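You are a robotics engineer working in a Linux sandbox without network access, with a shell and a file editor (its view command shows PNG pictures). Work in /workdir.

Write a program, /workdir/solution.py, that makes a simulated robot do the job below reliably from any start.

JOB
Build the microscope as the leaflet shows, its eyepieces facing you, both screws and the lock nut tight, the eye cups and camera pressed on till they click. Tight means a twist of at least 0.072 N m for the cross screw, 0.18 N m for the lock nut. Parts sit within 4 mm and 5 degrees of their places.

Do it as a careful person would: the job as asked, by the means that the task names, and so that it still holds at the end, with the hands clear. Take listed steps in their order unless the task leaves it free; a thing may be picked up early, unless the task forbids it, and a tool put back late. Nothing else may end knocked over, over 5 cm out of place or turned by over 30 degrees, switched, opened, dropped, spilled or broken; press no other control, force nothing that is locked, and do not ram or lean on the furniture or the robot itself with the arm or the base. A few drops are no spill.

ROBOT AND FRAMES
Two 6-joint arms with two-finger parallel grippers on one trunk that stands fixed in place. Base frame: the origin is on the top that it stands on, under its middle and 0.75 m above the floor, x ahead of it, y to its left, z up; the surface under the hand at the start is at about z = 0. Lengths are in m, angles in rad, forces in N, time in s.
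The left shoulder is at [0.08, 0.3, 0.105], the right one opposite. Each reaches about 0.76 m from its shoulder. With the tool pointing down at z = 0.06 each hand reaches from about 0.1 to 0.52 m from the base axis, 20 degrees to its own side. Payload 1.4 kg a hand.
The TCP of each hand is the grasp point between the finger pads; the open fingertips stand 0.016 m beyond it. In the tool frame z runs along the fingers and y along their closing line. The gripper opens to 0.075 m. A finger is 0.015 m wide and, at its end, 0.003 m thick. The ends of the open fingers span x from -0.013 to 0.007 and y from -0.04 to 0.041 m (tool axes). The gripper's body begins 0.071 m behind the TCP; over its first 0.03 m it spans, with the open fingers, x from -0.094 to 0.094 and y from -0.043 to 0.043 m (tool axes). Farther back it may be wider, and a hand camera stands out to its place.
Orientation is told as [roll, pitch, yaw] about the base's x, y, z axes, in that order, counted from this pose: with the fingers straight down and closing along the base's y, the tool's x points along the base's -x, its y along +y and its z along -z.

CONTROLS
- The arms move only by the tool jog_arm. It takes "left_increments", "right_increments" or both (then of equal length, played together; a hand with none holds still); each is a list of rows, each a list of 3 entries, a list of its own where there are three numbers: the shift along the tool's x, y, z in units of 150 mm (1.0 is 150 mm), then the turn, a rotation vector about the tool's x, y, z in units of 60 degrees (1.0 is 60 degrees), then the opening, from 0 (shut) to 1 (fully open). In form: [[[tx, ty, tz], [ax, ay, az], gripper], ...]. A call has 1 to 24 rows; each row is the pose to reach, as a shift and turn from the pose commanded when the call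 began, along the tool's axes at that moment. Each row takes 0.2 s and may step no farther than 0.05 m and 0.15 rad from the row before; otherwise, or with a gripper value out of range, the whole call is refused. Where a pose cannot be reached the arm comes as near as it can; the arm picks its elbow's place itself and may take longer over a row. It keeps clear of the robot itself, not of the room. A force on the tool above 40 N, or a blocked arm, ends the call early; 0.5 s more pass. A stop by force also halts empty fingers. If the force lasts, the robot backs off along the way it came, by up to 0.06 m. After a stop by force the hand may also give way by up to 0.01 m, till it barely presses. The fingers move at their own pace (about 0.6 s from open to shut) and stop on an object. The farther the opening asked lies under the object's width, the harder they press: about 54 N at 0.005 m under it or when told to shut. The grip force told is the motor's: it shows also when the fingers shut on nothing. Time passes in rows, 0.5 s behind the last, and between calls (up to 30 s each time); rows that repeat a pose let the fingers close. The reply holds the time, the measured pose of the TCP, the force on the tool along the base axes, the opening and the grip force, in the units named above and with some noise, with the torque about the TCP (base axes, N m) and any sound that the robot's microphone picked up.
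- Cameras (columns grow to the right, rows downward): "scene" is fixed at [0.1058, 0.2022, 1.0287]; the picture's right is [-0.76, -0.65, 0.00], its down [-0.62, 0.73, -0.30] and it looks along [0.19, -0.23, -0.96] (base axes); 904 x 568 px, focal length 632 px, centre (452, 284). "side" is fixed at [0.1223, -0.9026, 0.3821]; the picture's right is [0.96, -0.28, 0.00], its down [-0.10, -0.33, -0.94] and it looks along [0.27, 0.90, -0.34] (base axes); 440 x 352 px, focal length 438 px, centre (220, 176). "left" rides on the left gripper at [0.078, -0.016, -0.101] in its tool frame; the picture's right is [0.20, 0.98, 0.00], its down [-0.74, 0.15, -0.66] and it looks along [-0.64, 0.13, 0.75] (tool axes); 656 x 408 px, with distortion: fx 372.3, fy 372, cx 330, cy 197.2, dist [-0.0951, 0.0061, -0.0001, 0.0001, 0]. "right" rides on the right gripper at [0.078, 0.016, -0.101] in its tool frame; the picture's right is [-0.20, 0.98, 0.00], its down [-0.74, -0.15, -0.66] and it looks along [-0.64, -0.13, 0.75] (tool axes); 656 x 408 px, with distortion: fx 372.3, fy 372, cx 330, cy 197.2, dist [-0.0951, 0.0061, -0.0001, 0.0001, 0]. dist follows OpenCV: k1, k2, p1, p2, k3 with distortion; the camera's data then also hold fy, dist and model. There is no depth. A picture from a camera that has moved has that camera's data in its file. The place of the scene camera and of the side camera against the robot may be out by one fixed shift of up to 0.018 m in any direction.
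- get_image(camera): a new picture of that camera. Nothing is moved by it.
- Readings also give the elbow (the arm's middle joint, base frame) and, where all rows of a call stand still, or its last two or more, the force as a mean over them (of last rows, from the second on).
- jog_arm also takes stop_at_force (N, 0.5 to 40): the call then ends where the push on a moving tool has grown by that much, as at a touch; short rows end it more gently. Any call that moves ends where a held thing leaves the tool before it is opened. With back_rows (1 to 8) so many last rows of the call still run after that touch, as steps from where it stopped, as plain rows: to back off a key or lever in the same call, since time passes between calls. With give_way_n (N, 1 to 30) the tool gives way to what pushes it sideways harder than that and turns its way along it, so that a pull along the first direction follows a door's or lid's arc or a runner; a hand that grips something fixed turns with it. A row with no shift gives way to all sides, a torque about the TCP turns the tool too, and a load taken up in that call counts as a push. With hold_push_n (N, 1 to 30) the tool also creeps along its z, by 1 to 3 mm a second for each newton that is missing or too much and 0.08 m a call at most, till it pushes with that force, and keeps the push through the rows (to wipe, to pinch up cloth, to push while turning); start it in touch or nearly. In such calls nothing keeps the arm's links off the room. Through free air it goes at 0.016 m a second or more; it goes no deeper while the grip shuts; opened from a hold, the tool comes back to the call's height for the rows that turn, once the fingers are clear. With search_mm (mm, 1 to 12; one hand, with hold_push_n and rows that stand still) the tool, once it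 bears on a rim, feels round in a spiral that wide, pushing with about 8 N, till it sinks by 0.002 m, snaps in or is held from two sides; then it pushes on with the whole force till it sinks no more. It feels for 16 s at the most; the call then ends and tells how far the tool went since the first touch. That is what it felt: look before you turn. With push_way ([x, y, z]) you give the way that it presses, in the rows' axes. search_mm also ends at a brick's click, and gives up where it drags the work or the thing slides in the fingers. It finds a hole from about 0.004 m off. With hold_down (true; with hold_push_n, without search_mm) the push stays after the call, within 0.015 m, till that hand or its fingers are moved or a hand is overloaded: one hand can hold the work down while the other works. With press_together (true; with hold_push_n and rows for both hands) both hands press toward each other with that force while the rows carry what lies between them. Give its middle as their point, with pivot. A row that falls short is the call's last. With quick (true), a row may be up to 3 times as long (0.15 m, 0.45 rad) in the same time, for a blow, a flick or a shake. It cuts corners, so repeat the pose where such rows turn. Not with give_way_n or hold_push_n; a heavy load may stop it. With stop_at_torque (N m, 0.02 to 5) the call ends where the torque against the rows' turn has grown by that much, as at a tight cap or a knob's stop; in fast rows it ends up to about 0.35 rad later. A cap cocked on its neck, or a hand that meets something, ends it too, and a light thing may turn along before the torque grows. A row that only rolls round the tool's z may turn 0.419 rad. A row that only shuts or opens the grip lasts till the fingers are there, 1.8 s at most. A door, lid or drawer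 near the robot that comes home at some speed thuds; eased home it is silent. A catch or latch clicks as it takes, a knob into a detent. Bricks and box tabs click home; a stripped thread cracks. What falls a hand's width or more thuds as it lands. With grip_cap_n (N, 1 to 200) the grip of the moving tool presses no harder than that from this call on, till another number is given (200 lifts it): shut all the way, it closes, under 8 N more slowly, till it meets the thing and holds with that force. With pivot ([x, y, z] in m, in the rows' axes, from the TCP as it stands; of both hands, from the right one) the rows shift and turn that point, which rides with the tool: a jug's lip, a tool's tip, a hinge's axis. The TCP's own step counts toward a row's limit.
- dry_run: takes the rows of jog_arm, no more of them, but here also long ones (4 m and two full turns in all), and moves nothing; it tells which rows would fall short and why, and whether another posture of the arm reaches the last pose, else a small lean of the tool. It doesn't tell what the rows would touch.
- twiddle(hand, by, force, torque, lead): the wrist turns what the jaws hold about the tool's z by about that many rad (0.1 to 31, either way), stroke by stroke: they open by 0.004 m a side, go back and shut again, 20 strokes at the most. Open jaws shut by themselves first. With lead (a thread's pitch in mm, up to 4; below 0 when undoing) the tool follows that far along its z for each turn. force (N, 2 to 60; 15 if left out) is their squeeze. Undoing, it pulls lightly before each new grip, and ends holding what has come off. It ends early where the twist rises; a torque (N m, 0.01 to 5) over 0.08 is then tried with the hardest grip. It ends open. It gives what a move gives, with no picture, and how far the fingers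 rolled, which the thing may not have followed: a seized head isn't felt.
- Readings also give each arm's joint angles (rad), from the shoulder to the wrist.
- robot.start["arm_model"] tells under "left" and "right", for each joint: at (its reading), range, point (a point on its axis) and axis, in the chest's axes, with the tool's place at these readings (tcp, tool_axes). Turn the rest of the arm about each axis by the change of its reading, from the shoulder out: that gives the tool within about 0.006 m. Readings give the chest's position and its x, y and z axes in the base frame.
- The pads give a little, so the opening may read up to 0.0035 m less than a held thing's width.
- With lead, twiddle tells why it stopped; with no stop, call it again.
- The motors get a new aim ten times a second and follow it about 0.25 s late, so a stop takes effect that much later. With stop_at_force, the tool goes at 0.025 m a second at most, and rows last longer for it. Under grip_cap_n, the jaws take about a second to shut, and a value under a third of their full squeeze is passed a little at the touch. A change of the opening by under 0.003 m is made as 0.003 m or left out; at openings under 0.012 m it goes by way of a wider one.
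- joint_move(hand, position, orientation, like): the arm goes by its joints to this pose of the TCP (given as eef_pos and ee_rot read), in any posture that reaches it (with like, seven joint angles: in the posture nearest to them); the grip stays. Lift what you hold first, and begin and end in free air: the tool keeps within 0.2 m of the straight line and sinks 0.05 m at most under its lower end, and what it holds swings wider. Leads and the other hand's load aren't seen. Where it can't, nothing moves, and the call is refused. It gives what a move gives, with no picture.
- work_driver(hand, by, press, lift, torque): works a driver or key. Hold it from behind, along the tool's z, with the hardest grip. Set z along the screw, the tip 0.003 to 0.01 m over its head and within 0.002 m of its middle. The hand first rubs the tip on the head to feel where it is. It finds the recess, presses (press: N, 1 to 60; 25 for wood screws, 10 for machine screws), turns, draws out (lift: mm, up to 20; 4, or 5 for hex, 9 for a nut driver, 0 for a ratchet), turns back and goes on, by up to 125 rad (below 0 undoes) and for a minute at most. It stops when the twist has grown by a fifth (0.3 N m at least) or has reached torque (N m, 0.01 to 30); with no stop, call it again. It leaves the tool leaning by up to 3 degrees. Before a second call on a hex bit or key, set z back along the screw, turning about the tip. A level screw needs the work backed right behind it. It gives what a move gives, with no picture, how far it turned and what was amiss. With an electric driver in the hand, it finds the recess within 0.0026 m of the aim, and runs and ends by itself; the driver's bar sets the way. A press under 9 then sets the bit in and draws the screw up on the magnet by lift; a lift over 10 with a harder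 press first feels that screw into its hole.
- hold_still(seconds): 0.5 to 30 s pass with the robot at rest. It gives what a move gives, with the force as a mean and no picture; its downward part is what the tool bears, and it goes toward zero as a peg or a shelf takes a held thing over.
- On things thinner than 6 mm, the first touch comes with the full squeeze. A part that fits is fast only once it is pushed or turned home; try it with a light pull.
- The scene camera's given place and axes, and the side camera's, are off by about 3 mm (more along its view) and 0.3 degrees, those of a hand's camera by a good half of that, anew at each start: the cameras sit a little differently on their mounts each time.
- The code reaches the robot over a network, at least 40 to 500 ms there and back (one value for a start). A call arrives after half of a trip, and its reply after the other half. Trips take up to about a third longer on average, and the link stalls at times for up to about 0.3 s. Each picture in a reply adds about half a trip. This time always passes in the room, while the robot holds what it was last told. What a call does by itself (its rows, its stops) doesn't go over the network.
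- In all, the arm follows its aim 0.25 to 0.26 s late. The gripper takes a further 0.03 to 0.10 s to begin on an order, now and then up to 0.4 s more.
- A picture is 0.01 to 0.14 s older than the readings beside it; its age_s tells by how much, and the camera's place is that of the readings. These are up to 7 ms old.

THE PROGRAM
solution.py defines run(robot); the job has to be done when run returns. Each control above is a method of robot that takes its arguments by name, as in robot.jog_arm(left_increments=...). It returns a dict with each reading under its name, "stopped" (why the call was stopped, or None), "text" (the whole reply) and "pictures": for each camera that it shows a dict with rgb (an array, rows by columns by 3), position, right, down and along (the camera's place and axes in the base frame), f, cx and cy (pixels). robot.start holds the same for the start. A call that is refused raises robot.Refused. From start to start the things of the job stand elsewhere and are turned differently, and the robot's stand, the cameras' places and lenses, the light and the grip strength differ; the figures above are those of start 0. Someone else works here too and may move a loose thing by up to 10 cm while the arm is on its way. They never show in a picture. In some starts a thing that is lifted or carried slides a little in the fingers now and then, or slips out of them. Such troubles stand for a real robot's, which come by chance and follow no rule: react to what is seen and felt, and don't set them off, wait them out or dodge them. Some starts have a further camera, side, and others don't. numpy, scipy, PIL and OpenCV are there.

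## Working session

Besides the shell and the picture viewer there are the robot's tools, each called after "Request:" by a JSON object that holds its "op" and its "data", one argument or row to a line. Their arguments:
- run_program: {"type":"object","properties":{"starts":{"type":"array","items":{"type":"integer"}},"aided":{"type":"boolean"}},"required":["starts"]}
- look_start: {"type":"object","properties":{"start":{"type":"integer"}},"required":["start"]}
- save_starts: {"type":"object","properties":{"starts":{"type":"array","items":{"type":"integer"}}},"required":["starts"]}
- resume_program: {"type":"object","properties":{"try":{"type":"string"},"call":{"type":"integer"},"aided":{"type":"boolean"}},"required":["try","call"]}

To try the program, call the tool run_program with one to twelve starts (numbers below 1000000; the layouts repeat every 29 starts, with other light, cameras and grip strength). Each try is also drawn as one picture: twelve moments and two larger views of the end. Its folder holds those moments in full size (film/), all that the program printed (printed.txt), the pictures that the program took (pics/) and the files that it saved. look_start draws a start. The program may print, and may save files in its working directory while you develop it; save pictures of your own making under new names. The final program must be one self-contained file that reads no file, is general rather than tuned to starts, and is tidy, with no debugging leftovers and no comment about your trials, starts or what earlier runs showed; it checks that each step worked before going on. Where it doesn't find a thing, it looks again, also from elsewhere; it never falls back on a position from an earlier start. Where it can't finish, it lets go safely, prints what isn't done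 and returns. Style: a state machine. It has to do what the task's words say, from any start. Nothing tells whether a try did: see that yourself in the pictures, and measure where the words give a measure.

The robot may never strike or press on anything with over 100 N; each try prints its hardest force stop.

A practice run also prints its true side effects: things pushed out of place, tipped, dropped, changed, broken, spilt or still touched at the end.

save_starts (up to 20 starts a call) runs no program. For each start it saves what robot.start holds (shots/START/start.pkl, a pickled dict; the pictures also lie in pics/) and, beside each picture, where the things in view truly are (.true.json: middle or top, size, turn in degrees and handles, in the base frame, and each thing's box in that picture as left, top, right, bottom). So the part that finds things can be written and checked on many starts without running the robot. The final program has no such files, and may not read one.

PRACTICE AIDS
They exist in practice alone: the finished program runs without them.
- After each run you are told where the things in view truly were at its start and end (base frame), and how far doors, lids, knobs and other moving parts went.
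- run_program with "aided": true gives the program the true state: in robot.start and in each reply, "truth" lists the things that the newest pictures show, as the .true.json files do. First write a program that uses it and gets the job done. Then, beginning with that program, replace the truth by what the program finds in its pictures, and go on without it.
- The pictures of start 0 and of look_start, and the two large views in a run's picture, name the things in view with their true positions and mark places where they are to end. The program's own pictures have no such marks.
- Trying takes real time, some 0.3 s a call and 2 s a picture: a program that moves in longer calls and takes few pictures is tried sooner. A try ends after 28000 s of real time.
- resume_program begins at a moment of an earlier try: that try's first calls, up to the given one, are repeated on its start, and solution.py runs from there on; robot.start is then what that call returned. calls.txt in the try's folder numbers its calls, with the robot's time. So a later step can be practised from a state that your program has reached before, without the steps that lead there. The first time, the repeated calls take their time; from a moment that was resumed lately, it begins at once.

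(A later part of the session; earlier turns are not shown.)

```bash
cd /workdir && cat src/i_plan.py
```

```text
from h_space import *
# ---------------------------------------------------------------------------------------------
# Choosing grips, and places on the table to change them.

STANDOFFS = (40 * MM, 55 * MM, 70 * MM)
BODY_GAP, JOINT_GAP = 4 * MM, 0.07
EASY_PLACE = np.array([0.35, -0.3, 0])
LOW_POINTS = np.array([(x * MM, y * MM, z * MM, 1) for x, z in ((7, 16), (-6, 16), (-94, -59), (90, -100)) for y in (3, -3)]).T


class Stance:
    """A hand at a part: the part's pose, the grip, the way and length by which the open hand comes and goes, and its poses."""

    def __init__(self, hand, T, grip, way, standoff, opening, poses, cost):
        self.hand, self.T, self.grip, self.way, self.standoff, self.opening, self.poses = hand, T, grip, way, standoff, opening, poses
        self.cost = cost + grip.cost + 0.15 * (hand == "left")

    def against(self, thing):
        """The same stance, taken as a grip on this thing in its present pose."""
        stance = copy.copy(self)
        stance.grip, stance.T = self.grip.shifted(inv(thing.T) @ self.T @ self.grip.T), thing.T
        return stance


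def cheapest(options):
    return sorted(filter(None, options), key=lambda option: option.cost)


def is_sound(kind, grip):
    """Whether nothing but the pads meets the part."""
    balls = moved(grip.T, hand_balls("right", grip.width + 2.5 * MM))
    d = kind.shape.distance(balls[:, :3]) - balls[:, 3] * (balls[:, 3] > 5 * MM)
    return d.min() > 0 and d[2 * len(FINGER):].min() > BODY_GAP


@functools.lru_cache(None)
def sound_grips(kind):
    return [grip for grip in kind.grips if is_sound(kind, grip)]


@functools.lru_cache(None)
def table_grips(kind):
    """The sound grips in which the hand keeps off the table that the part rests on."""
    def keeps_off(T, width):
        balls = moved(T, hand_balls("right", width + 7 * MM))
        heights = balls[:, 2] - balls[:, 3]
        return heights.min() > kind.gap and heights[2 * len(FINGER):].min() > BODY_GAP + 0.5 * MM
    return [grip for grip in sound_grips(kind) if any(keeps_off(kind.rests[0] @ turn @ grip.T, grip.width) for turn in kind.turns)]


@functools.lru_cache(None)
def tip_grips(kind):
    """Finely graded grips that hold a part near its top, with the very ends of the fingers."""
    grips = []
    for grip in sound_grips(kind):
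        pad, axis = apply(grip.T, grip.spot + (0, grip.width / 2, 0)), grip.axis if kind.folds else np.eye(4)
        rises = [0.0] + [z for z in (3 * MM, 6 * MM) if kind.shape.distance((pad + UP * (z + 3 * MM))[None])[0] < 1 * MM][-1:]
        turns = [np.eye(4)] if axis is None else [axis @ rz(angle * DEG) @ inv(axis) for angle in (-10, 0, 10)]
        for rise, turn, lean, depth in itertools.product(rises, turns, (-3, 0, 3) if grip.lean < 30 else (-2, 0, 2), (13 * MM, 15.5 * MM)):
            spot = np.array([grip.spot[0], 0, max(depth, grip.spot[2])])
            grips.append(grip.shifted(shift(0, 0, rise) @ turn @ grip.T @ pose(grip.spot) @ ry(lean * DEG) @ pose(-spot),
                                      spot=spot, cost=grip.cost + 100 * (depth - 13 * MM)))
    return grips


class Planner:
    """Plans the handling of one thing. The things in ignored count as taken away, the bodies in added as standing there too."""

    BODY_GAP, ARRIVAL_GAP, LENIENCE = BODY_GAP, 7 * MM, 0.0

    def __init__(self, world, thing, ignored=(), added=()):
        self.world, self.thing, self.kind = world, thing, thing.kind
        self.others = [(t.shape, t.T) for t in world.known() if t is not thing and t not in ignored] + list(added)
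        self.spaces = {hand: Space(world, hand, self.others, True, 0.0, self.LENIENCE) for hand in HANDS}
        self.grips = sound_grips(self.kind)

    def strain(self, hand, T):
        """What a tool pose costs the joints; infinite where they don't reach it."""
        q = self.world.tools[hand].rough_joints(T)
        room = joint_room(q)
        if room < JOINT_GAP or self.world.refuses(hand, q):
            return math.inf
        return 0.03 / room + 0.1 * abs(q[4]) + 0.05 * abs(q[5]) + 0.2 * max(1.1 - q[2], 0)

    def near(self, hand, T):
        return norm(apply(T, self.kind.shape.centre) - ROOT[hand]) < 0.76 + self.kind.shape.radius

    def crowding(self, hand, poses, opening, margin=-math.inf):
        """What the nearness of things costs along these tool poses; infinite where the hand meets one."""
        space, worst = self.spaces[hand], 0.0
        for T in poses:
            q = space.tool.rough_joints(T)
            if joint_room(q) < JOINT_GAP - 0.03:
                return math.inf
            finger, body, _ = space.gaps(q, opening, T=T)
            if finger < max(self.kind.gap, margin) or body < max(self.BODY_GAP, margin):
                return math.inf
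            worst = max(worst, 0.3 * MM / (finger - self.kind.gap + 0.8 * MM) + 3 * MM / body)
        return worst

    def allows(self, stance, poses):
        """Whether the open hand of a stance reaches these tool poses and has room there."""
        return all(self.strain(stance.hand, T) < math.inf for T in poses) and self.crowding(stance.hand, poses, stance.opening) < math.inf

    def reaches(self, hand, T, grip, rise):
        """The part's like poses in which a hand reaches a grip over the table, with the strain; the easiest first."""
        poses = T @ np.array(self.kind.turns)
        tips = (poses @ grip.T)[:, 2] @ (LOW_POINTS + np.outer((0, grip.width / 2, 0, 0), np.sign(LOW_POINTS[1])))
        found = []
        for P in poses[tips.min(1) > self.kind.gap - 0.5 * MM]:
            strain = self.strain(hand, P @ grip.T)
            if strain < math.inf:
                found.append((strain + self.strain(hand, pose(rise) @ P @ grip.T), P))
        return sorted((option for option in found if option[0] < math.inf), key=lambda option: option[0])

    def stance(self, hand, T, grip, rise, options=None):
        """The best way to stand at the part in pose T, from where it can be raised by the vector rise."""
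        for strain, P in options or self.reaches(hand, T, grip, rise):
            tool = P @ grip.T
            lifted = [pose(rise * s) @ tool for s in np.linspace(0, 1, int(norm(rise) / 0.02) + 2)]
            cost = self.crowding(hand, lifted, grip.width)
            for gape in (16 * MM, 7 * MM) if cost < math.inf else ():
                opening = min(grip.width + gape, 75 * MM)
                for way in (-tool[:3, 2], unit(UP - tool[:3, 2]), UP):
                    standoff, poses, coming = self.approach(hand, P, tool, way, opening)
                    if coming < math.inf:
                        return Stance(hand, P, grip, way, standoff, opening, lifted + poses, strain / 2 + max(cost, coming) + 2 * MM / gape)
        return None

    def approach(self, hand, P, tool, way, opening):
        """The length, poses and cost of a straight way from the part to where the open hand has room to arrive."""
        def gap(X):
            balls = moved(inv(P) @ X, hand_balls(hand, opening))
            return (self.kind.shape.distance(balls[:, :3]) - balls[:, 3]).min()

        for standoff in STANDOFFS:
            poses = [pose(way * standoff * s) @ tool for s in (0, 0.3, 0.6, 1)]
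            if gap(poses[-1]) > 11 * MM:
                cost = self.crowding(hand, poses, opening) if all(gap(X) > 1.5 * MM for X in poses[:-1]) else math.inf
                if cost == math.inf or self.crowding(hand, poses[-1:], opening, self.ARRIVAL_GAP) < math.inf:
                    return standoff, poses, cost
        return 0.0, [], math.inf

    def picks(self, hand, T, grips, most, rise=UP * HOVER):
        """Up to so many stances from which the part in pose T can be lifted, the best first."""
        found = []
        reached = [(grip, self.reaches(hand, T, grip, rise)) for grip in grips if self.near(hand, T)]
        for grip, options in sorted((r for r in reached if r[1]), key=lambda r: r[0].cost + r[1][0][0] / 2):
            found += filter(None, [self.stance(hand, T, grip, rise, options)])
            if len(found) == most:
                break
        return cheapest(found)

    def all_picks(self):
        return cheapest(s for hand in HANDS for s in self.picks(hand, self.thing.T, self.grips, 8, self.thing.rise))

    def in_place(self):
        """The stances at a part that is only to be turned or pressed where it sits."""
        return cheapest(s for hand in HANDS for s in self.picks(hand, self.thing.T, self.grips, 16, UP * MM))

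    def blindness(self, stance, step):
        """How unsure the hand's camera leaves the end of a part that hangs over its seat."""
        T = stance.T @ shift(0, 0, step.depth - step.short + 4 * MM)
        tool, picture = T @ stance.grip.T, self.world.blank(stance.hand, stance.grip.width)
        back = inv(tool @ MOUNT[stance.hand])
        bodies = [(self.kind.shape, T)] + [(t.shape, t.T) for t in self.world.built()]
        seen, firmness = [(shape, back @ X) for shape, X in bodies], np.zeros((2, 6, 6))
        for k, (shape, X) in enumerate(seen):
            if picture.may_show(apply(X, shape.centre), shape.radius):
                edges = Edges(picture, seen, k)
                J = edges.jacobian(picture, X) @ adjoint(inv(bodies[k][1]) @ T)
                firmness[min(k, 1)] += (J.T * edges.weight * edges.plain) @ J * 0.2
        A = adjoint(inv(T) @ tool)
        priors = [A @ spread(metres, degrees) @ A.T for metres, degrees in ((1 * MM, 2), (2 * MM, 0.5))]
        doubt = sum(np.linalg.inv(np.linalg.inv(P) + H) for P, H in zip(priors, firmness))
        return math.sqrt(doubt[0, 0] + doubt[1, 1])

    def fittings(self, hand, seat, step, grips):
        """The stances at which the part can be brought home to its seat, the best first."""
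        rise = seat[:3, 2] * (step.depth - step.short + HOVER)
        found = list(filter(None, [self.stance(hand, seat @ shift(0, 0, step.short), grip, rise) for grip in grips if self.near(hand, seat)]))
        for stance in found:
            stance.blind = self.blindness(stance, step)
            stance.cost += stance.blind / MM
        return cheapest(found)

    def spots(self, near):
        """Free places on the table, the nearest to a point and the roomiest first."""
        size = min(self.kind.shape.high[:2] - self.kind.shape.centre[:2])
        points = self.world.table.clear_points(size + 0.015)
        away = np.min([np.linalg.norm(points[:, :2] - root[:2], axis=1) for root in ROOT.values()], 0)
        points = points[(away > 0.17) & (away < 0.57)]
        balls = np.c_[points[:, :2], np.full(len(points), 0.08), np.zeros(len(points))]
        room = np.full(len(points), 0.09)
        for shape, T in self.others + ROBOT:
            for z in (0.004, 0.03):
                balls[:, 2] = z
                room = np.minimum(room, shape.distance(apply(inv(T), balls[:, :3])) + (0.0 if shape.high[2] > 0.03 else 0.01))
        order = np.argsort(np.linalg.norm(points[:, :2] - near[:2], axis=1) - 3 * room)
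        spots = []
        for p in points[order[room[order] > size + 0.02]]:
            if all(norm(p - other) > 0.035 for other in spots):
                spots.append(p)
        return spots

    def rests(self, spot):
        """The poses in which the part can stand on a spot with room round it."""
        count = 12 // (self.kind.folds or (1 if self.kind.rests[0][2, 2] < 0.9 else 12))
        centre = self.kind.shape.centre * (1, 1, 0)
        poses = [pose(spot) @ rz(k * math.pi / 6) @ self.kind.rests[0] @ pose(-centre) for k in range(count)]
        skin = np.c_[self.kind.skin, np.zeros(len(self.kind.skin))]
        return [T for T in poses if self.spaces["right"].distances(moved(shift(0, 0, 0.02) @ T, skin)).min() > 0.012
                and min(shape.distance(apply(inv(X) @ T, self.kind.skin)).min() for shape, X in self.others) > 0.012]

    def transfer(self, picks, spots, grips=None):
        """An errand that sets the part down on a spot from where it can be taken in its turn, in one of each hand's given grips."""
        future = Planner(self.world, self.thing, added=self.world.coming(self.kind))
        grips = grips or dict.fromkeys(HANDS, self.grips)
        for spot in spots[:120] if picks else ():
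            found = []
            for T in future.rests(spot):
                later = next((stance for hand in HANDS for stance in future.picks(hand, T, grips[hand], 1)), None)
                puts = ((pick, self.stance(pick.hand, T, pick.grip, UP * HOVER)) for pick in picks if later)
                pick, put = next((pair for pair in puts if pair[1]), (None, None))
                if put:
                    found.append(Errand(self.thing, pick, put, False, later.cost))
            if found:
                return cheapest(found)[0]
        return None


class TightPlanner(Planner):
    """Plans for a thing that no ordinary grip gets at, with little room to spare."""

    BODY_GAP, ARRIVAL_GAP, LENIENCE = 1.5 * MM, 2 * MM, 5.5 * MM

    def all_picks(self):
        T, rise = self.thing.T, self.thing.rise
        options = [(self.crowding(hand, [P @ grip.T], grip.width + 7 * MM) + grip.cost + strain / 4, hand, grip, (strain, P))
                   for hand in HANDS if self.near(hand, T) for grip in tip_grips(self.kind) for strain, P in self.reaches(hand, T, grip, rise)]
        stances = (self.stance(hand, T, grip, rise, [option]) for cost, hand, grip, option in sorted(options, key=lambda option: option[0])
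                   if cost < math.inf and is_sound(self.kind, grip))
        return cheapest(itertools.islice(filter(None, stances), 12))


class Errand:
    """A thing to pick up, and the stance in which it is fitted or else set down."""

    def __init__(self, thing, pick, goal, fits, cost=0.0):
        self.thing, self.pick, self.goal, self.fits, self.cost = thing, pick, goal, fits, pick.cost + goal.cost + cost


class Fetching:
    """Chooses the next errand for a step: the fitting itself, a change of grip, or clearing something away."""

    def __init__(self, world, step, carrier):
        self.world, self.step, self.seat = world, step, carrier.T @ step.seat
        self.loose = world.movable()
        self.planners = [Planner(world, thing) for thing in self.loose if thing.kind is step.kind]

    def fittings(self, planner):
        return cheapest(s for hand in HANDS for s in planner.fittings(hand, self.seat, self.step, table_grips(planner.kind)))

    def direct(self, planner, fittings):
        goals = {(s.hand, s.grip): s for s in fittings}
        return cheapest(Errand(planner.thing, pick, goals[hand, pick.grip], True) for hand in HANDS
                        for pick in planner.picks(hand, planner.thing.T, [s.grip for s in fittings if s.hand == hand], 6, planner.thing.rise))

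    def regrip(self, planner, onward):
        spots = planner.spots((planner.thing.T[:3, 3] + self.world.base.T[:3, 3]) / 2)
        return cheapest([planner.transfer(planner.all_picks, spots, {hand: [s.grip for s in onward if s.hand == hand] for hand in HANDS})])

    def errand(self, choosy):
        """A choosy search changes the grip where that gives a clearly better fitting."""
        fittings = [self.fittings(planner) for planner in self.planners]
        if not any(fittings):
            return clearing(self.world, self.fittings(Planner(self.world, self.planners[0].thing, self.loose)))
        for slack in (0.6, math.inf) if choosy else (math.inf,):
            for way in (self.direct, self.regrip):
                found = cheapest(errand for planner, options in zip(self.planners, fittings) if options
                                 for errand in way(planner, [s for s in options if s.cost < options[0].cost + slack]))
                if found:
                    return found[0]
        return next(filter(None, (rescue(self.world, planner.thing) for planner in self.planners)), None)


def stays_in_reach(world, thing):
    """Whether a hand will still get at a thing when the microscope has been built up to it."""
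    planner = Planner(world, thing, world.movable(), world.coming(thing.kind))
    return any(planner.picks(hand, thing.T, planner.grips, 1) for hand in HANDS)


def rescue(world, thing):
    """An errand that brings a thing from an awkward place to an easier one, or that makes room for doing so.

    The best place is one where the right hand can take it from straight above."""
    upright = {"right": [grip for grip in sound_grips(thing.kind) if (thing.kind.rests[0] @ grip.T)[2, 2] < -0.98], "left": []}
    for method in (Planner, TightPlanner):
        planner = method(world, thing)
        spots = [p for p in planner.spots((thing.T[:3, 3] + EASY_PLACE) / 2) if norm(p - thing.T[:3, 3]) > 0.05]
        errand = (planner.transfer(planner.all_picks, spots, upright) or planner.transfer(planner.all_picks, spots)
                  or clearing(world, method(world, thing, world.movable()).all_picks, [thing]))
        if errand:
            return errand
    return None


def turning_stance(world, thing, angle):
    """A stance from which a part can be turned in its seat: at the part itself, or at an eye cup on it."""
    riders = [t for t in world.built() if t.parent is thing]
    later = Planner(world, thing, riders)
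    for handle in [t for t in riders if t.kind is CUP] + [thing]:
        for stance in Planner(world, handle).in_place():
            stance = stance.against(thing)
            poses = [thing.T @ rz(angle * s) @ inv(thing.T) @ X for s in (0.5, 1.1) for X in stance.poses[-4::3]]
            if (handle is thing or abs(stance.grip.T[0, 1]) > 0.8) and later.allows(stance, poses):
                return stance
    return None


def clearing(world, stances, kept=(), depth=2):
    """An errand that takes a part out of the way of one of these stances."""
    options = []
    for stance in stances:
        tool = world.tools[stance.hand]
        balls = np.vstack([tool.balls(tool.rough_joints(T), stance.opening) for T in stance.poses])
        things = [t for t in world.movable() if t not in kept and touches(t, balls, BODY_GAP)]
        if things:
            options.append((len(things) + 0.5 * stance.cost, things, balls))
    for _, things, balls in sorted(options, key=lambda option: option[0])[:4]:
        errand = removal(world, things, balls, kept, depth)
        if errand:
            return errand
    return None


def touches(thing, balls, gap):
    return (thing.shape.distance(apply(inv(thing.T), balls[:, :3])) - balls[:, 3]).min() < gap


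def removal(world, things, balls, kept=(), depth=2):
    """An errand that moves one of these things to where it is clear of the balls, or that makes room for doing so."""
    for thing in things:
        planner, size = Planner(world, thing), thing.shape.radius + 0.02
        low = np.vstack([balls[balls[:, 2] - balls[:, 3] < thing.shape.high[2] + 0.02][::5], (*world.base.T[:3, 3], 0.15)])
        spots = [p for p in planner.spots(thing.T[:3, 3]) if (np.linalg.norm(low[:, :2] - p[:2], axis=1) - low[:, 3]).min() > size]
        errand = planner.transfer(planner.all_picks, spots)
        if errand:
            return errand
    for thing in things if depth else ():
        errand = clearing(world, Planner(world, thing, world.movable()).all_picks, [*kept, thing], depth - 1)
        if errand:
            return errand
    return None
```

```bash
cd /workdir && cat src/l_fit.py src/m_turn.py
```

```text
from k_hands import *
# ---------------------------------------------------------------------------------------------
# Fitting a held part into or over its seat.


class Fitting:
    ASIDE = np.array([(0, 0), (0, 0), (0.9, 0), (-0.9, 0), (0, 0.9), (0, -0.9), (0, 0)]) * MM

    def __init__(self, hands, step, carrier, stance):
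        self.hands, self.world, self.step, self.carrier, self.stance = hands, hands.world, step, carrier, stance
        self.arm = hands.arms[stance.hand]
        self.thing, self.view = self.arm.held, None
        self.seat = step.seat @ min(step.kind.turns, key=lambda turn: norm(carrier.T @ step.seat @ turn - stance.T))

    @property
    def axis(self):
        return (self.carrier.T @ self.seat)[:3, 2]

    def goal(self, height, aside=(0, 0)):
        return self.carrier.T @ self.seat @ shift(*aside, height) @ ry(self.step.tilt) @ inv(self.thing.local)

    def offset(self):
        return twist(inv(self.carrier.T @ self.seat) @ self.thing.T)

    def look(self):
        """Near its seat, a part's shadow may be taken for it."""
        self.view = self.hands.look_at_load(self.arm, True)

    def slipped(self):
        slip = twist(self.thing.local @ self.stance.grip.T)
        return norm(slip[:3]) > 7 * MM or abs(slip[4]) > 12 * DEG

    def look_in_touch(self):
        """The wrist bends under a load, and the part may slide in the fingers."""
        tool = self.arm.tool
        tool.loosen(40 * tool.wobble())
        self.thing.loosen(loosely(self.thing.shape, 0.4 * MM, 0.7))
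        self.carrier.loosen(self.carrier.play / 2)
        self.look()
        tool.loosen(40 * tool.wobble())

    def is_below(self, height):
        """Whether the part is seen to be in line with its seat and lower than a height."""
        self.look_in_touch()
        offset = self.offset()
        note("seen", offset - [0, 0, self.step.depth, 0, 0, 0], self.arm.force, height * 1000)
        strayed = self.carrier.spins and (self.view.lacks(self.carrier, 0.35) or offset[2] < -4 * MM)
        return offset[2] < height and norm(offset[:2]) < 4 * MM and not strayed

    def insert(self):
        arm, step = self.arm, self.step
        self.world.clicked = False
        arm.travel(arm.joints_for(self.goal(step.depth + HOVER)))
        view = self.hands.look_at_load(arm)
        note("load", self.thing.kind.name, view.quality.get(self.thing, 0.0), twist(self.thing.local @ self.stance.grip.T))
        if not view.lacks(self.thing, 0.3) and not self.slipped():
            arm.settle(self.goal(step.depth + HOVER), 2 * MM, self.thing.local[:3, 3], self.axis)
            if step.tilt:
                return self.dip()
            free = arm.force
            for attempt, aside in enumerate(self.ASIDE):
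                self.hover(aside)
                if (arm.force - free) @ self.axis > 11:
                    break
                if self.enter(attempt) and self.slide():
                    return
                self.back_off(9 * MM)
                if self.slipped():
                    break
            self.back_off(HOVER)
        if self.slipped():
            raise Trouble("the %s has slid in the fingers" % step.name)
        self.world.refused.append((arm.hand, arm.tool.q))
        raise Trouble("the %s does not go in" % step.name)

    def back_off(self, height):
        self.arm.glide([pose(self.axis * max(self.step.depth + height - self.offset()[2], height / 2)) @ self.arm.tool.T], 4 * MM)
        self.look_in_touch()

    def hover(self, aside):
        arm, depth = self.arm, self.step.depth
        arm.glide([self.goal(depth + 5 * MM, aside)], 4 * MM)
        for k in range(3):
            self.look()
            if k and norm(self.offset()[:2] - aside) < 0.45 * MM:
                break
            arm.settle(self.goal(depth + 2.7 * MM, aside), 0.3 * MM, self.thing.local[:3, 3], self.axis)
        note("hover", self.offset(), np.sqrt(np.diag(self.thing.doubt(self.carrier))), arm.force)

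    def dip(self):
        """Dips the low edge of a flat part into its seat and pushes it against the seat's wall, which centres it."""
        self.hover(np.array([-2.5, 0]) * MM)
        self.arm.keep_aim(self.arm.tool.T)
        self.arm.glide([self.goal(self.step.depth + z * MM, (x * MM, 0)) for x, z in ((-2.5, -0.3), (0, -1.3), (3, -2.5))], 1 * MM)
        self.look_in_touch()
        note("dipped", self.offset(), self.arm.force)

    def enter(self, attempt):
        """Brings the part's end into the seat. A part that stops on the rim is moved round on it, unless the seat would spin."""
        arm, step = self.arm, self.step
        way = min(step.depth - step.short, 5 * MM)
        arm.keep_aim(arm.tool.T)
        arm.glide([pose(self.axis * (step.depth - way - 2 * MM - self.offset()[2])) @ arm.tool.T], 1.5 * MM)
        note("probe", self.offset() - [0, 0, step.depth, 0, 0, 0], arm.force)
        height = step.depth - 0.65 * way
        if self.is_below(height):
            return True
        if self.carrier.spins and self.axis[2] < 0.9 or self.stance.grip.squash:
            return False
        self.wiggle(2 * MM)
        if self.is_below(height):
            return True
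        if self.stance.grip.T[2, 3] < 45 * MM and step.depth > 10.5 * MM or attempt > 4:
            self.feel_round(3)
            return self.is_below(height)
        return False

    def wiggle(self, radius):
        """Moves the part round in small circles under the light push that it has."""
        arm, (x, y) = self.arm, (self.carrier.T @ self.seat)[:3, :2].T
        turns = [(radius * min(k / 6, 1, (19 - k) / 2), k * math.pi / 4) for k in range(1, 20)]
        arm.play([pose(r * (x * math.cos(a) + y * math.sin(a))) @ arm.aim for r, a in turns])
        note("wiggled")

    def feel_round(self, millimetres):
        arm = self.arm
        arm.play([arm.aim] * 2, hold_push_n=6, push_way=(arm.aim[:3, :3].T @ -self.axis).tolist(), search_mm=millimetres)
        arm.aim = arm.told

    def slide(self):
        """Takes the part the rest of the way, and tells whether it got there. A long seat guides the part by itself."""
        arm, step = self.arm, self.step
        while self.offset()[2] > step.short + 0.018:
            height = self.offset()[2]
            arm.glide([pose(-self.axis * min(0.03, height - step.short - 0.008)) @ arm.tool.T], 6 * MM)
            self.look_in_touch()
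            note("slid", self.offset(), arm.force)
            if self.offset()[2] > height - 5 * MM:
                return height < min(0.045, step.depth - 0.02)
        if step.depth > 0.03:
            arm.glide([pose(-self.axis * (self.offset()[2] + 2 * MM)) @ arm.tool.T], 3 * MM)
            self.look_in_touch()
            return True
        if self.offset()[2] > step.short + 8 * MM:
            arm.glide([self.goal(step.short + 5 * MM)], 3 * MM)
            if not self.is_below(step.short + 9 * MM):
                return False
        arm.glide([self.goal(step.short - 2 * MM)], 3 * MM)
        return self.is_below(step.short + (5 * MM if step.clicks else 2.5 * MM))

    def straighten(self):
        """Turns a part that is in its seat to the right heading."""
        for _ in range(3):
            place = apply(self.thing.T, (0, 0, 0))
            self.arm.glide([about(place, nudge(np.r_[0, 0, 0, -self.axis * self.offset()[5]])) @ self.arm.tool.T], 2 * MM)
            self.arm.keep_aim(self.arm.tool.T)
            self.look_in_touch()
            note("straightened", self.offset(), self.arm.force)
            if abs(self.offset()[5]) < 1 * DEG:
                break

    def let_go(self):
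        """A part that spins would be turned by a wrist that springs back, so the hand first eases off."""
        arm, step = self.arm, self.step
        if step.spins:
            arm.glide([pose(self.axis * 0.5 * MM) @ arm.tool.T])
        self.hands.release(arm, self.stance, self.carrier)
        step.place(self.thing, self.carrier)
        self.hands.withdraw(arm, self.stance)


class Pressing:
    """Presses a part that sits on the head home with the fingertips."""

    OPENING, FORCES = 26 * MM, (5, 9, 13, 17, 21, 25, 29)

    def __init__(self, hands, step, thing):
        self.hands, self.step, self.thing = hands, step, thing
        stances = Planner(hands.world, thing).in_place()
        if not stances:
            raise Stuck("no hand has room to press the %s" % step.name)
        stance = min(stances, key=lambda stance: stance.cost + 10 * max(0.05 - self.room(stance), 0))
        note("pressing", desc(stance), self.room(stance))
        self.arm = hands.use(stance.hand)
        thing.relabel(stance.T)
        corners = apply(stance.grip.T, TIP_CORNERS)
        tip = np.average(corners, 0, np.exp(-corners[:, 2] / MM))
        self.touch = pose(UP * thing.shape.high[2] - tip) @ stance.grip.T

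    def room(self, stance):
        """How far the command stays from the joints' limits in a firm push."""
        tool = self.hands.world.tools[stance.hand]
        q = tool.rough_joints(stance.T @ shift(0, 0, 0.015) @ stance.grip.T)
        return -1.0 if q is None else joint_room(q + tool.leading(q, FINGERTIP, -24 * stance.T[:3, 2]))

    def goal(self, height):
        return self.thing.T @ shift(0, 0, height) @ self.touch

    def look(self):
        tool, head = self.arm.tool, self.thing.parent
        tool.loosen(40 * tool.wobble())
        head.loosen(head.play / 2)
        self.hands.look(self.arm.hand)

    def run(self):
        """The fingertips creep ahead under the push, so each new try starts farther back."""
        arm, creep = self.arm, np.zeros(3)
        arm.travel(arm.joints_for(self.goal(HOVER + 8 * MM)), self.OPENING)
        for _ in range(3):
            aside = -creep * min(1, 11 * MM / (norm(creep) + 1e-9))
            for height, tolerance in ((12 * MM, 1.5 * MM), (4 * MM, 0.7 * MM)):
                self.hands.look(arm.hand)
                arm.glide([pose(aside) @ self.goal(height)], 5 * MM)
                arm.settle(pose(aside) @ self.goal(height), tolerance, FINGERTIP, self.thing.T[:3, 2])
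            creep = self.push(aside) - aside
            if self.hands.world.clicked or norm(creep) < 6 * MM:
                break
        arm.glide([self.goal(HOVER + 8 * MM)])

    def push(self, aside):
        """Pushes harder and harder till the click is heard, and tells where on the part the fingertips were then.

        The push aims at the head's axis, or the head would spin."""
        arm, world = self.arm, self.hands.world
        start, axis, place = pose(aside) @ self.goal(-1 * MM), self.thing.T[:3, 2], self.thing.T[:3, 3]
        inward = unit((self.thing.parent.T[:3, 3] - apply(start, FINGERTIP)) * (1, 1, 0))
        way, against, pushes = inward * norm(axis[:2]) - UP * axis[2], np.zeros(3), []
        for force in self.FORCES:
            pushes += [arm.command(pose(against) @ start, way * (force - less)) for less in (4, 2, 0)]
            going = arm.play(pushes[-3:] + pushes[-1:] * 2)
            self.look()
            drift, spot = self.thing.T[:3, 3] - place, apply(arm.tool.T - self.goal(0), FINGERTIP)
            drift, spot = (v - axis * (axis @ v) for v in (drift, spot))
            against -= 0.7 * drift
            note("pressed", force, self.step.offset(self.thing), drift * 1000, spot * 1000, arm.force)
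            if world.clicked or not going or max(norm(drift), norm(spot)) > 10 * MM:
                break
        arm.play(pushes[::-2] + [arm.command(pose(axis * height) @ start) for height in (0, 4 * MM, 10 * MM, 15 * MM)])
        return spot
from l_fit import *
# ---------------------------------------------------------------------------------------------
# Running a screw or a nut down. The tool can't stand upright over either, so the leaning hand
# pinches the head and swings round the thread's axis, stroke by stroke. Its pads are the clutch.


class Swing:
    """A way to hold a head, and the angles round its axis between which the hand is free to go."""

    def __init__(self, hand, lean, flip):
        self.hand, self.lean, self.flip, self.first, self.last = hand, lean, flip, 0.0, 0.0

    @property
    def middle(self):
        return (self.first + self.last) / 2

    @property
    def size(self):
        return self.first - self.last

    def shortened(self, size):
        swing, half = copy.copy(self), min(size, self.size) / 2
        swing.first, swing.last = self.middle + half, self.middle - half
        return swing


class Turning:
    def __init__(self, hands, step, carrier, thing):
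        self.hands, self.step, self.carrier, self.thing = hands, step, carrier, thing
        self.head, self.thread = step.kind.shape.solids[-1], step.thread
        self.opening = 2 * self.head.outer[0] + 6 * MM
        self.arm = None

    def goal(self, swing, angle, height):
        """The tool's pose, with the fingers' lowest corner on the axis, for a head that stands so high."""
        corner = self.head.T[2, 3] - self.head.height + max(height, 0) + self.thread.over
        return (self.carrier.T @ self.step.seat @ rz(angle) @ shift(0, 0, corner)
                @ ry(-swing.lean) @ DOWN @ rz(swing.flip) @ mm(6 if swing.flip else -7, 0, -16))

    def plan(self, ignored=()):
        """The swing that is longest, and easy on the joints."""
        planner, angles, options = Planner(self.hands.world, self.thing, ignored), np.arange(360, 0, -4) * DEG, []

        def free(swing, angle):
            poses = [self.goal(swing, angle, height) for height in (2 * MM, self.thread.travel + 8 * MM)]
            return (all(planner.strain(swing.hand, T) < math.inf for T in poses)
                    and planner.crowding(swing.hand, poses, self.opening + 7 * MM) < math.inf)

        for swing in [Swing(hand, lean * DEG, flip) for hand in HANDS for lean in (*LEANS[1:-1], 15, 54) for flip in (0, math.pi)]:
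            marks = [free(swing, angle) for angle in angles] * 2
            count, k = max(((marks[k:k + 30] + [False]).index(False), k) for k in range(len(angles)))
            swing.first, swing.last = angles[k], angles[k] - (count - 1) * 4 * DEG
            options.append((count * (1 if swing.hand == "right" else 0.7) - 3 * swing.lean, swing))
        return max(options, key=lambda option: option[0])[1]

    def clearing(self):
        """An errand that takes a part away, if the swing is short and would be clearly longer for it."""
        world = self.hands.world
        loose, now = world.movable(), self.plan()
        swing = now if now.size > 22 * DEG else self.plan(loose)
        note("swing", now.size / DEG, swing.size / DEG)
        if swing.size - now.size < 10 * DEG:
            return None
        tool = world.tools[swing.hand]
        balls = np.vstack([tool.balls(tool.rough_joints(self.goal(swing, angle, 2 * MM)), self.opening + 7 * MM)
                           for angle in np.linspace(swing.first, swing.last, 8)])
        return removal(world, [thing for thing in loose if thing is not self.thing and touches(thing, balls, BODY_GAP)], balls)

    def approach(self, swing, height):
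        """Brings the open fingers to the head, at the start of the swing."""
        arm, middle = self.arm, swing.middle
        arm.travel(arm.joints_for(self.goal(swing, middle, height + HOVER)), self.opening)
        for level, tolerance in ((height + 9 * MM, 1 * MM), (max(height, 4 * MM), 0.6 * MM)):
            self.hands.look(arm.hand, self.thing)
            arm.glide([self.goal(swing, middle, level)], 3 * MM)
            arm.settle(self.goal(swing, middle, level), tolerance, FINGERTIP)
        arm.glide([self.goal(swing, angle, height) for angle in np.linspace(middle, swing.first, 6)], 0.012)

    def rows(self, swing, height, push=0.0):
        angles = np.linspace(swing.first, swing.last, int(swing.size / 0.135) + 2)
        return [self.arm.command(shift(0, 0, -push * (angle < swing.first)) @ self.goal(swing, angle, height)) for angle in angles]

    def holds_head(self):
        return abs(self.arm.tool.width - 2 * self.head.outer[0]) < 2.5 * MM

    def stroke(self, swing, height, push):
        """Pinches the head, swings ahead, lets go and swings back. Tells whether it "turned", "stopped" or "missed"."""
        arm, rows, lead = self.arm, self.rows(swing, height, push), self.arm.lead
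        arm.grip(0, self.thread.squeeze, rows[1:], stop_at_torque=self.thread.twist)
        stopped, held = arm.reply["stopped"], self.holds_head()
        note("  stroke", height * 1e3, arm.tool.width, arm.force, np.array(arm.reply[arm.hand + "_wrist_torque"]), twist(inv(self.goal(swing, swing.last, height)) @ arm.tool.T))
        reached = min(range(len(rows)), key=lambda k: norm(rows[k] - arm.aim))
        arm.grip(self.opening, then=rows[max(reached - 1, 0)::-1])
        error = apply(self.goal(swing, swing.first, height), FINGERTIP) - apply(arm.tool.T, FINGERTIP)
        arm.lead = np.clip(lead + np.r_[0.3 * error[:2], np.zeros(4)], -0.02, 0.02)
        if not held or norm(error) > 4 * MM or stopped and "torque" not in stopped:
            note("  missed", held, error * 1e3, stopped)
            return "missed"
        return "stopped" if stopped else "turned"

    def leave(self, swing, height):
        self.thing.reset(self.carrier, self.step.seat @ shift(0, 0, max(height, 0)), spread(np.array([0.1, 0.1, 1.5]) * MM, 0.1))
        self.arm.glide([self.goal(swing, swing.first, height + 7 * MM), self.goal(swing, swing.middle, height + HOVER)], 6 * MM)

    def run_down(self, swing, height):
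        """Turns till two strokes running meet the twist or one misses. Gives the head's height and whether it was the twist."""
        each, results = 1.1 * swing.size / (2 * math.pi) * self.thread.pitch, []
        self.approach(swing, height)
        while "missed" not in results and results[-2:] != ["stopped"] * 2 and len(results) < 40:
            results.append(self.stroke(swing, height, 1.5 * MM * (height > self.thread.travel - 3 * each)))
            height = max(height - each * (results[-1] == "turned"), 0.0)
        self.leave(swing, height)
        return height, results[-2:] == ["stopped"] * 2

    def pull_tight(self, swing):
        """Lets the pads slip on the head in two short strokes, and tells whether they had hold of it."""
        arm, held = self.arm, []
        swing = swing.shortened(24 * DEG)
        self.approach(swing, 0.0)
        rows, lead = self.rows(swing, 0.0), arm.lead
        for _ in range(2):
            arm.grip(0, self.thread.squeeze)
            held.append(self.holds_head() and arm.play(rows[1:]))
            note("  firm", held[-1], arm.tool.width, arm.force, np.array(arm.reply[arm.hand + "_wrist_torque"]), twist(inv(self.goal(swing, swing.last, 0)) @ arm.tool.T))
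            arm.grip(self.opening, then=rows[-2::-1] if held[-1] else rows[:1])
        arm.lead = lead
        self.leave(swing, 0.0)
        return any(held)

    def run(self, again):
        """Runs the head down till it meets the twist and is seen to be down, then pulls it tight."""
        swing = self.plan()
        if swing.size < 10 * DEG:
            raise Stuck("no hand has room to turn the %s" % self.step.name)
        self.arm = self.hands.use(swing.hand)
        height = float(np.clip(self.step.offset(self.thing)[2], 0, self.thread.travel)) if again else self.thread.travel
        for _ in range(10):
            height, met = self.run_down(swing, height)
            if met:
                self.hands.examine(self.thing, self.step, 1)
                height = float(np.clip(self.step.offset(self.thing)[2], 0, self.thread.travel))
                if height < 1.8 * MM and self.pull_tight(swing):
                    return
        raise Trouble("the %s does not get tight" % self.step.name)
```

```bash
cd /workdir && cat lg.sh tr.sh && W=150 ./tr.sh 65 29 51 45
```

```text
#!/bin/sh
# lg.sh RUN [width] [start] [from call] [to call]: the log without look lines, strokes thinned
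grep -v -e '  look' -e '   patch' -e '   review' -e 'next=take' -e 'next=set_down' -e 'next=fit' -e next=check -e next=accept -e next=recover -e '   leaflet' -e nudged -e '   T ' -e ' probe' -e 'held up' /workdir/runs/$(printf %03d $1)_start${3:-*}/log.txt | awk -v f=${4:-0} -v t=${5:-99999} '(($1+0>=f && $1+0<=t) || $1+0==0) && (!/  stroke/ || n++%15==0)' | sed 's/; the commanded pose is now the measured one//; s/== checkpoint/==/' | cut -c1-${2:-200}
#!/bin/sh
# tr.sh RUN [starts]: troubles only
r=$(printf %03d $1); shift
for d in $( [ $# -gt 0 ] && for s in "$@"; do echo runs/${r}_start$s; done || ls -d runs/${r}_start* ); do printf "== %s: " ${d#*start}
grep -E "TROUBLE|thud|Traceback|passed its limit|would meet|blocked" $d/log.txt | sed -E 's/ +! stopped.*passed its limit at ([0-9]+).*/ FORCE\1/; s/ +! .*would meet the (robot|other).*/ MEET-\1/; s/ +! .*heard:/ /; s/TROUBLE (the )?//; s/is not in its place/LOST/' | awk '{k=$0; sub(/^[0-9]+ +/,"",k); if(k!=p) printf "%s | ", $0; p=k}' | cut -c1-${W:-900}; echo; done
== 29: 217 right arm does not reach | 434 MEET-other | 462 left arm does not reach | 520 MEET-other | 990 left screw does not get tight | 1034 MEET-other | 1

== 51: 212 screw LOST | 485 screw has moved | 495 screw LOST | 681 right screw does not go in | 687 screw does not come down on the table | 687 there is no p

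== 45: 1080 right eyepiece has slid in the fingers | 1205 eye cup LOST | 1215  thud | 1222 binocular head LOST | 1288 right arm does not reach | 1288 there i
```

```bash
cd /workdir && ./lg.sh 65 210 29 180 560 | head -90
```

```text
180 load camera [0.5 -0.0 -0.5|-0.1 0.0 0.3]
182 put camera [0.3 -0.6 0.5|-0.0 0.6 -0.4]
186 == column next=plan t=339 cpu=34
186 == column next=stage t=339 cpu=34
186 == column next=fetch t=339 cpu=34
186 errand column column False l c0.7 l57 w20 h11 z82 l c0.7 l57 w20 h-30 z82 [0.47 0.03]
200 grip column 0.0198 [0.6 0.5 0.5|-0.0 0.3 -0.1]
204 load column [-0.7 -0.1 -0.6|-0.0 -0.3 0.0]
206 put column [-0.6 -0.0 0.4|0.1 0.4 -0.1]
210 == column next=plan t=383 cpu=36
210 == column next=stage t=383 cpu=36
210 == column next=fetch t=383 cpu=37
210 errand column column True r c0.8 l39 w20 h-29^ z85 r c1.3 l39 w20 h91^ z85 b0.5 [0.387 -0.0586]
217 TROUBLE the right arm does not reach
217 == column next=plan t=406 cpu=39
217 == column next=stage t=406 cpu=39
217 == column next=fetch t=406 cpu=39
217 errand column column True r c0.8 l51 w20 h-30^ z85 r c1.4 l51 w20 h91^ z85 b0.5 [0.387 -0.0587]
225 grip column 0.0198 [-0.1 -0.1 0.1|-0.2 -0.2 -0.2]
230 load column 0.8785 [0.3 -0.1 -0.1|0.1 0.2 0.3]
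248 hover [0.2 -0.1 5.7|-0.2 -0.2 -0.1] [0.2 0.2 0.2|0.1 0.1 0.1] [-7.1 -0.7 -3.4]
250 seen [0.9 -0.1 -0.2|0.1 -0.6 -0.1] [-0.4 -1.8 1.5] 1.05
251 wiggled
252 seen [1.2 -0.0 -0.3|0.2 -1.0 -0.3] [-1.9 -3.3 -0.4] 1.05
270 hover [0.1 -0.1 5.9|0.0 -0.2 -0.1] [0.2 0.2 0.2|0.1 0.1 0.1] [2.5 0.3 -3.1]
272 seen [0.2 -0.1 -2.6|0.1 -0.3 -0.2] [2.1 -0.9 2.2] 1.05
274 seen [0.2 0.0 -2.5|0.0 -0.4 -0.3] [1.3 -1.1 3.5] 2.5
278 result 0.8983 154.7 [-0.2 0.4 -0.1|0.1 -0.3 0.4] [0.3 0.3 0.6|0.1 0.2 0.2]
281 result 0.7504 255.5 [-0.2 0.2 0.1|-0.1 -0.1 0.2] [0.2 0.2 0.3|0.1 0.1 0.2]
281 == left screw next=plan t=488 cpu=44
281 == left screw next=fetch t=488 cpu=44
281 swing 84 84
281 errand left screw screw False r c0.7 l105 w9 h45 z17 r c0.7 l105 w9 h60 z17 [0.11 -0.105]
291 grip screw 0.0077 [0.4 0.2 0.1|-0.1 0.1 0.2]
295 load screw [-0.5 -0.1 -0.2|0.0 -0.1 -0.0]
297 put screw [0.5 -1.5 -0.8|0.1 -0.1 0.8]
301 == left screw next=plan t=523 cpu=50
301 == left screw next=fetch t=523 cpu=50
301 swing 84 84
301 errand left screw screw True l c0.9 l39 w9 h-120 z25 l c2.5 l39 w9 h-119^ z25 b1.5 [0.386 -0.0266]
316 grip screw 0.0077 [-0.2 -0.4 -0.6|0.1 0.0 0.1]
320 load screw 0 [0.2 0.0 0.7|-0.0 -0.0 -0.0]
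336 hover [-0.4 0.7 16.6|0.2 -0.3 -0.2] [0.7 0.5 0.6|0.5 0.5 0.5] [-5.2 1.1 -0.2]
338 seen [-0.1 0.6 -7.1|0.0 -0.4 -0.1] [-3.5 1.5 -0.6] 11.75
340 seen [1.0 0.1 -8.0|0.2 -0.6 0.3] [5.4 -0.4 2.5] 10
344 result 0.8695 10.39 [0.0 0.4 5.0|-0.1 0.1 0.0] [0.7 0.7 1.5|2.0 2.0 0.1]
344 == left screw next=turn t=592 cpu=55
356   stroke 5 0.0077 [-8.8 3.6 0.1] [-0.14 0.03 0.07] [1.4 0.3 3.2|-0.0 0.1 0.1]
386   stroke 1.92 0.0077 [-6.9 3.4 -0.4] [-0.13 0.02 0.07] [-1.6 0.2 2.3|-0.1 -0.3 0.6]
390    ! stopped in row 12 (left hand): the torque grew by the amount asked
408    ! stopped in row 4 (left hand): the torque grew by the amount asked
410    ! stopped in row 4 (left hand): the torque grew by the amount asked
417   sought screw None 0 [0.0 0.0 0.0|0.0 0.0 0.0]
417 result None 0 [0.0 0.0 0.0|0.0 0.0 0.0] [0.1 0.1 1.5|0.1 0.1 0.1]
420 result 0.9401 8.422 [-0.0 -0.0 -0.4|0.0 -0.0 0.0] [0.1 0.1 0.7|0.1 0.1 0.1]
434    ! left hand out of reach, approached as far as the arm can: row 3 (row 3: the arm would meet the other arm; short by 0.001 m and 0.07 rad)
436    ! left hand out of reach, approached as far as the arm can: row 1 (row 1: the arm would meet the other arm; short by 0.014 m and 0.087 rad)
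436   firm False 0.0073 [6.5 1.9 4.9] [-0.19 0.48 -0.22] [-3.5 -2.7 3.1|-10.4 -0.6 -7.6]
437    ! left hand out of reach, approached as far as the arm can: row 1 (row 1: the arm would meet the other arm; short by 0.0 m and 0.07 rad)
439    ! left hand out of reach, approached as far as the arm can: row 1 (row 1: the arm would meet the other arm; short by 0.036 m and 0.087 rad)
439   firm False 0.0073 [6.4 0.3 1.1] [-0.14 0.55 -0.24] [-3.5 -1.8 1.4|-11.1 -0.7 -8.1]
440    ! left hand out of reach, approached as far as the arm can: row 2 (row 2: the arm would meet the other arm; short by 0.01 m and 0.087 rad)
441    ! left hand out of reach, approached as far as the arm can: row 1 (row 1: the arm would meet the other arm; short by 0.015 m and 0.07 rad)
443   sought stage clip 0.2206 0.2352 [0.0 0.0 0.0|0.0 0.0 0.0]
443   sought stage clip 0.2777 0.4083 [0.0 0.0 0.0|0.0 0.0 0.0]
447   sought stage clip 0.2924 0.332 [0.0 0.0 0.0|0.0 0.0 0.0]
449    ! left hand out of reach, approached as far as the arm can: row 5 (row 5: the arm would meet the other arm; short by 0.002 m and 0.087 rad)
450    ! left hand out of reach, approached as far as the arm can: row 2 (row 2: the arm would meet the other arm; short by 0.002 m and 0.14 rad)
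451    ! left hand out of reach, approached as far as the arm can: row 2 (row 2: the arm would meet the other arm; short by 0.005 m and 0.14 rad)
451   missed False [-4.32 -0.604 -1.79] None
452    ! left hand out of reach, approached as far as the arm can: row 1 (row 1: the arm would meet the other arm; short by 0.004 m and 0.07 rad)
455   sought stage clip 0.3973 0.3964 [0.0 0.0 0.0|0.0 0.0 0.0]
459   sought stage clip 0.4498 0.4367 [0.0 0.0 0.0|0.0 0.0 0.0]
462    ! left hand out of reach, approached as far as the arm can: row 5 (row 5: the arm would meet the other arm; short by 0.001 m and 0.07 rad)
462 TROUBLE the left arm does not reach
462 == left screw next=plan t=918 cpu=62
463 result None 0 [-0.0 0.0 0.2|-0.0 -0.0 -0.0] [0.1 0.1 0.3|0.1 0.1 0.1]
467 result 0.8794 6.784 [-0.0 0.0 0.1|0.0 -0.0 -0.0] [0.1 0.1 0.2|0.1 0.1 0.1]
467 == left screw next=turn t=930 cpu=62
482    ! stopped in row 9 (left hand): the torque grew by the amount asked
483   missed False [0.983 -1.83 -0.504] stopped in row 9 (left hand): the torque grew by the amount asked
495    ! stopped in row 4 (left hand): the torque grew by the amount asked
495   stroke 0.1281 0.0077 [2.3 -0.4 2.5] [0.14 0.14 -0.08] [-5.2 -8.5 4.6|-55.2 0.1 -44.4]
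497    ! stopped in row 4 (left hand): the torque grew by the amount asked
504   sought screw None 0 [0.0 0.0 0.0|0.0 0.0 0.0]
504 result None 5.841 [0.0 0.0 0.1|0.0 0.0 0.0] [0.1 0.1 1.5|0.1 0.1 0.1]
507 result 0.9321 8.375 [0.0 -0.0 -0.2|0.0 0.0 0.0] [0.1 0.1 0.7|0.1 0.1 0.1]
520    ! left hand out of reach, approached as far as the arm can: row 4 (row 4: the arm would meet the other arm; short by 0.001 m and 0.07 rad)
522    ! left hand out of reach, approached as far as the arm can: row 1 (row 1: the arm would meet the other arm; short by 0.012 m and 0.052 rad)
522   firm False 0.0077 [5.1 0.2 3.1] [-0.09 0.35 -0.09] [-2.7 -3.4 1.3|-11.8 -0.2 -9.3]
```

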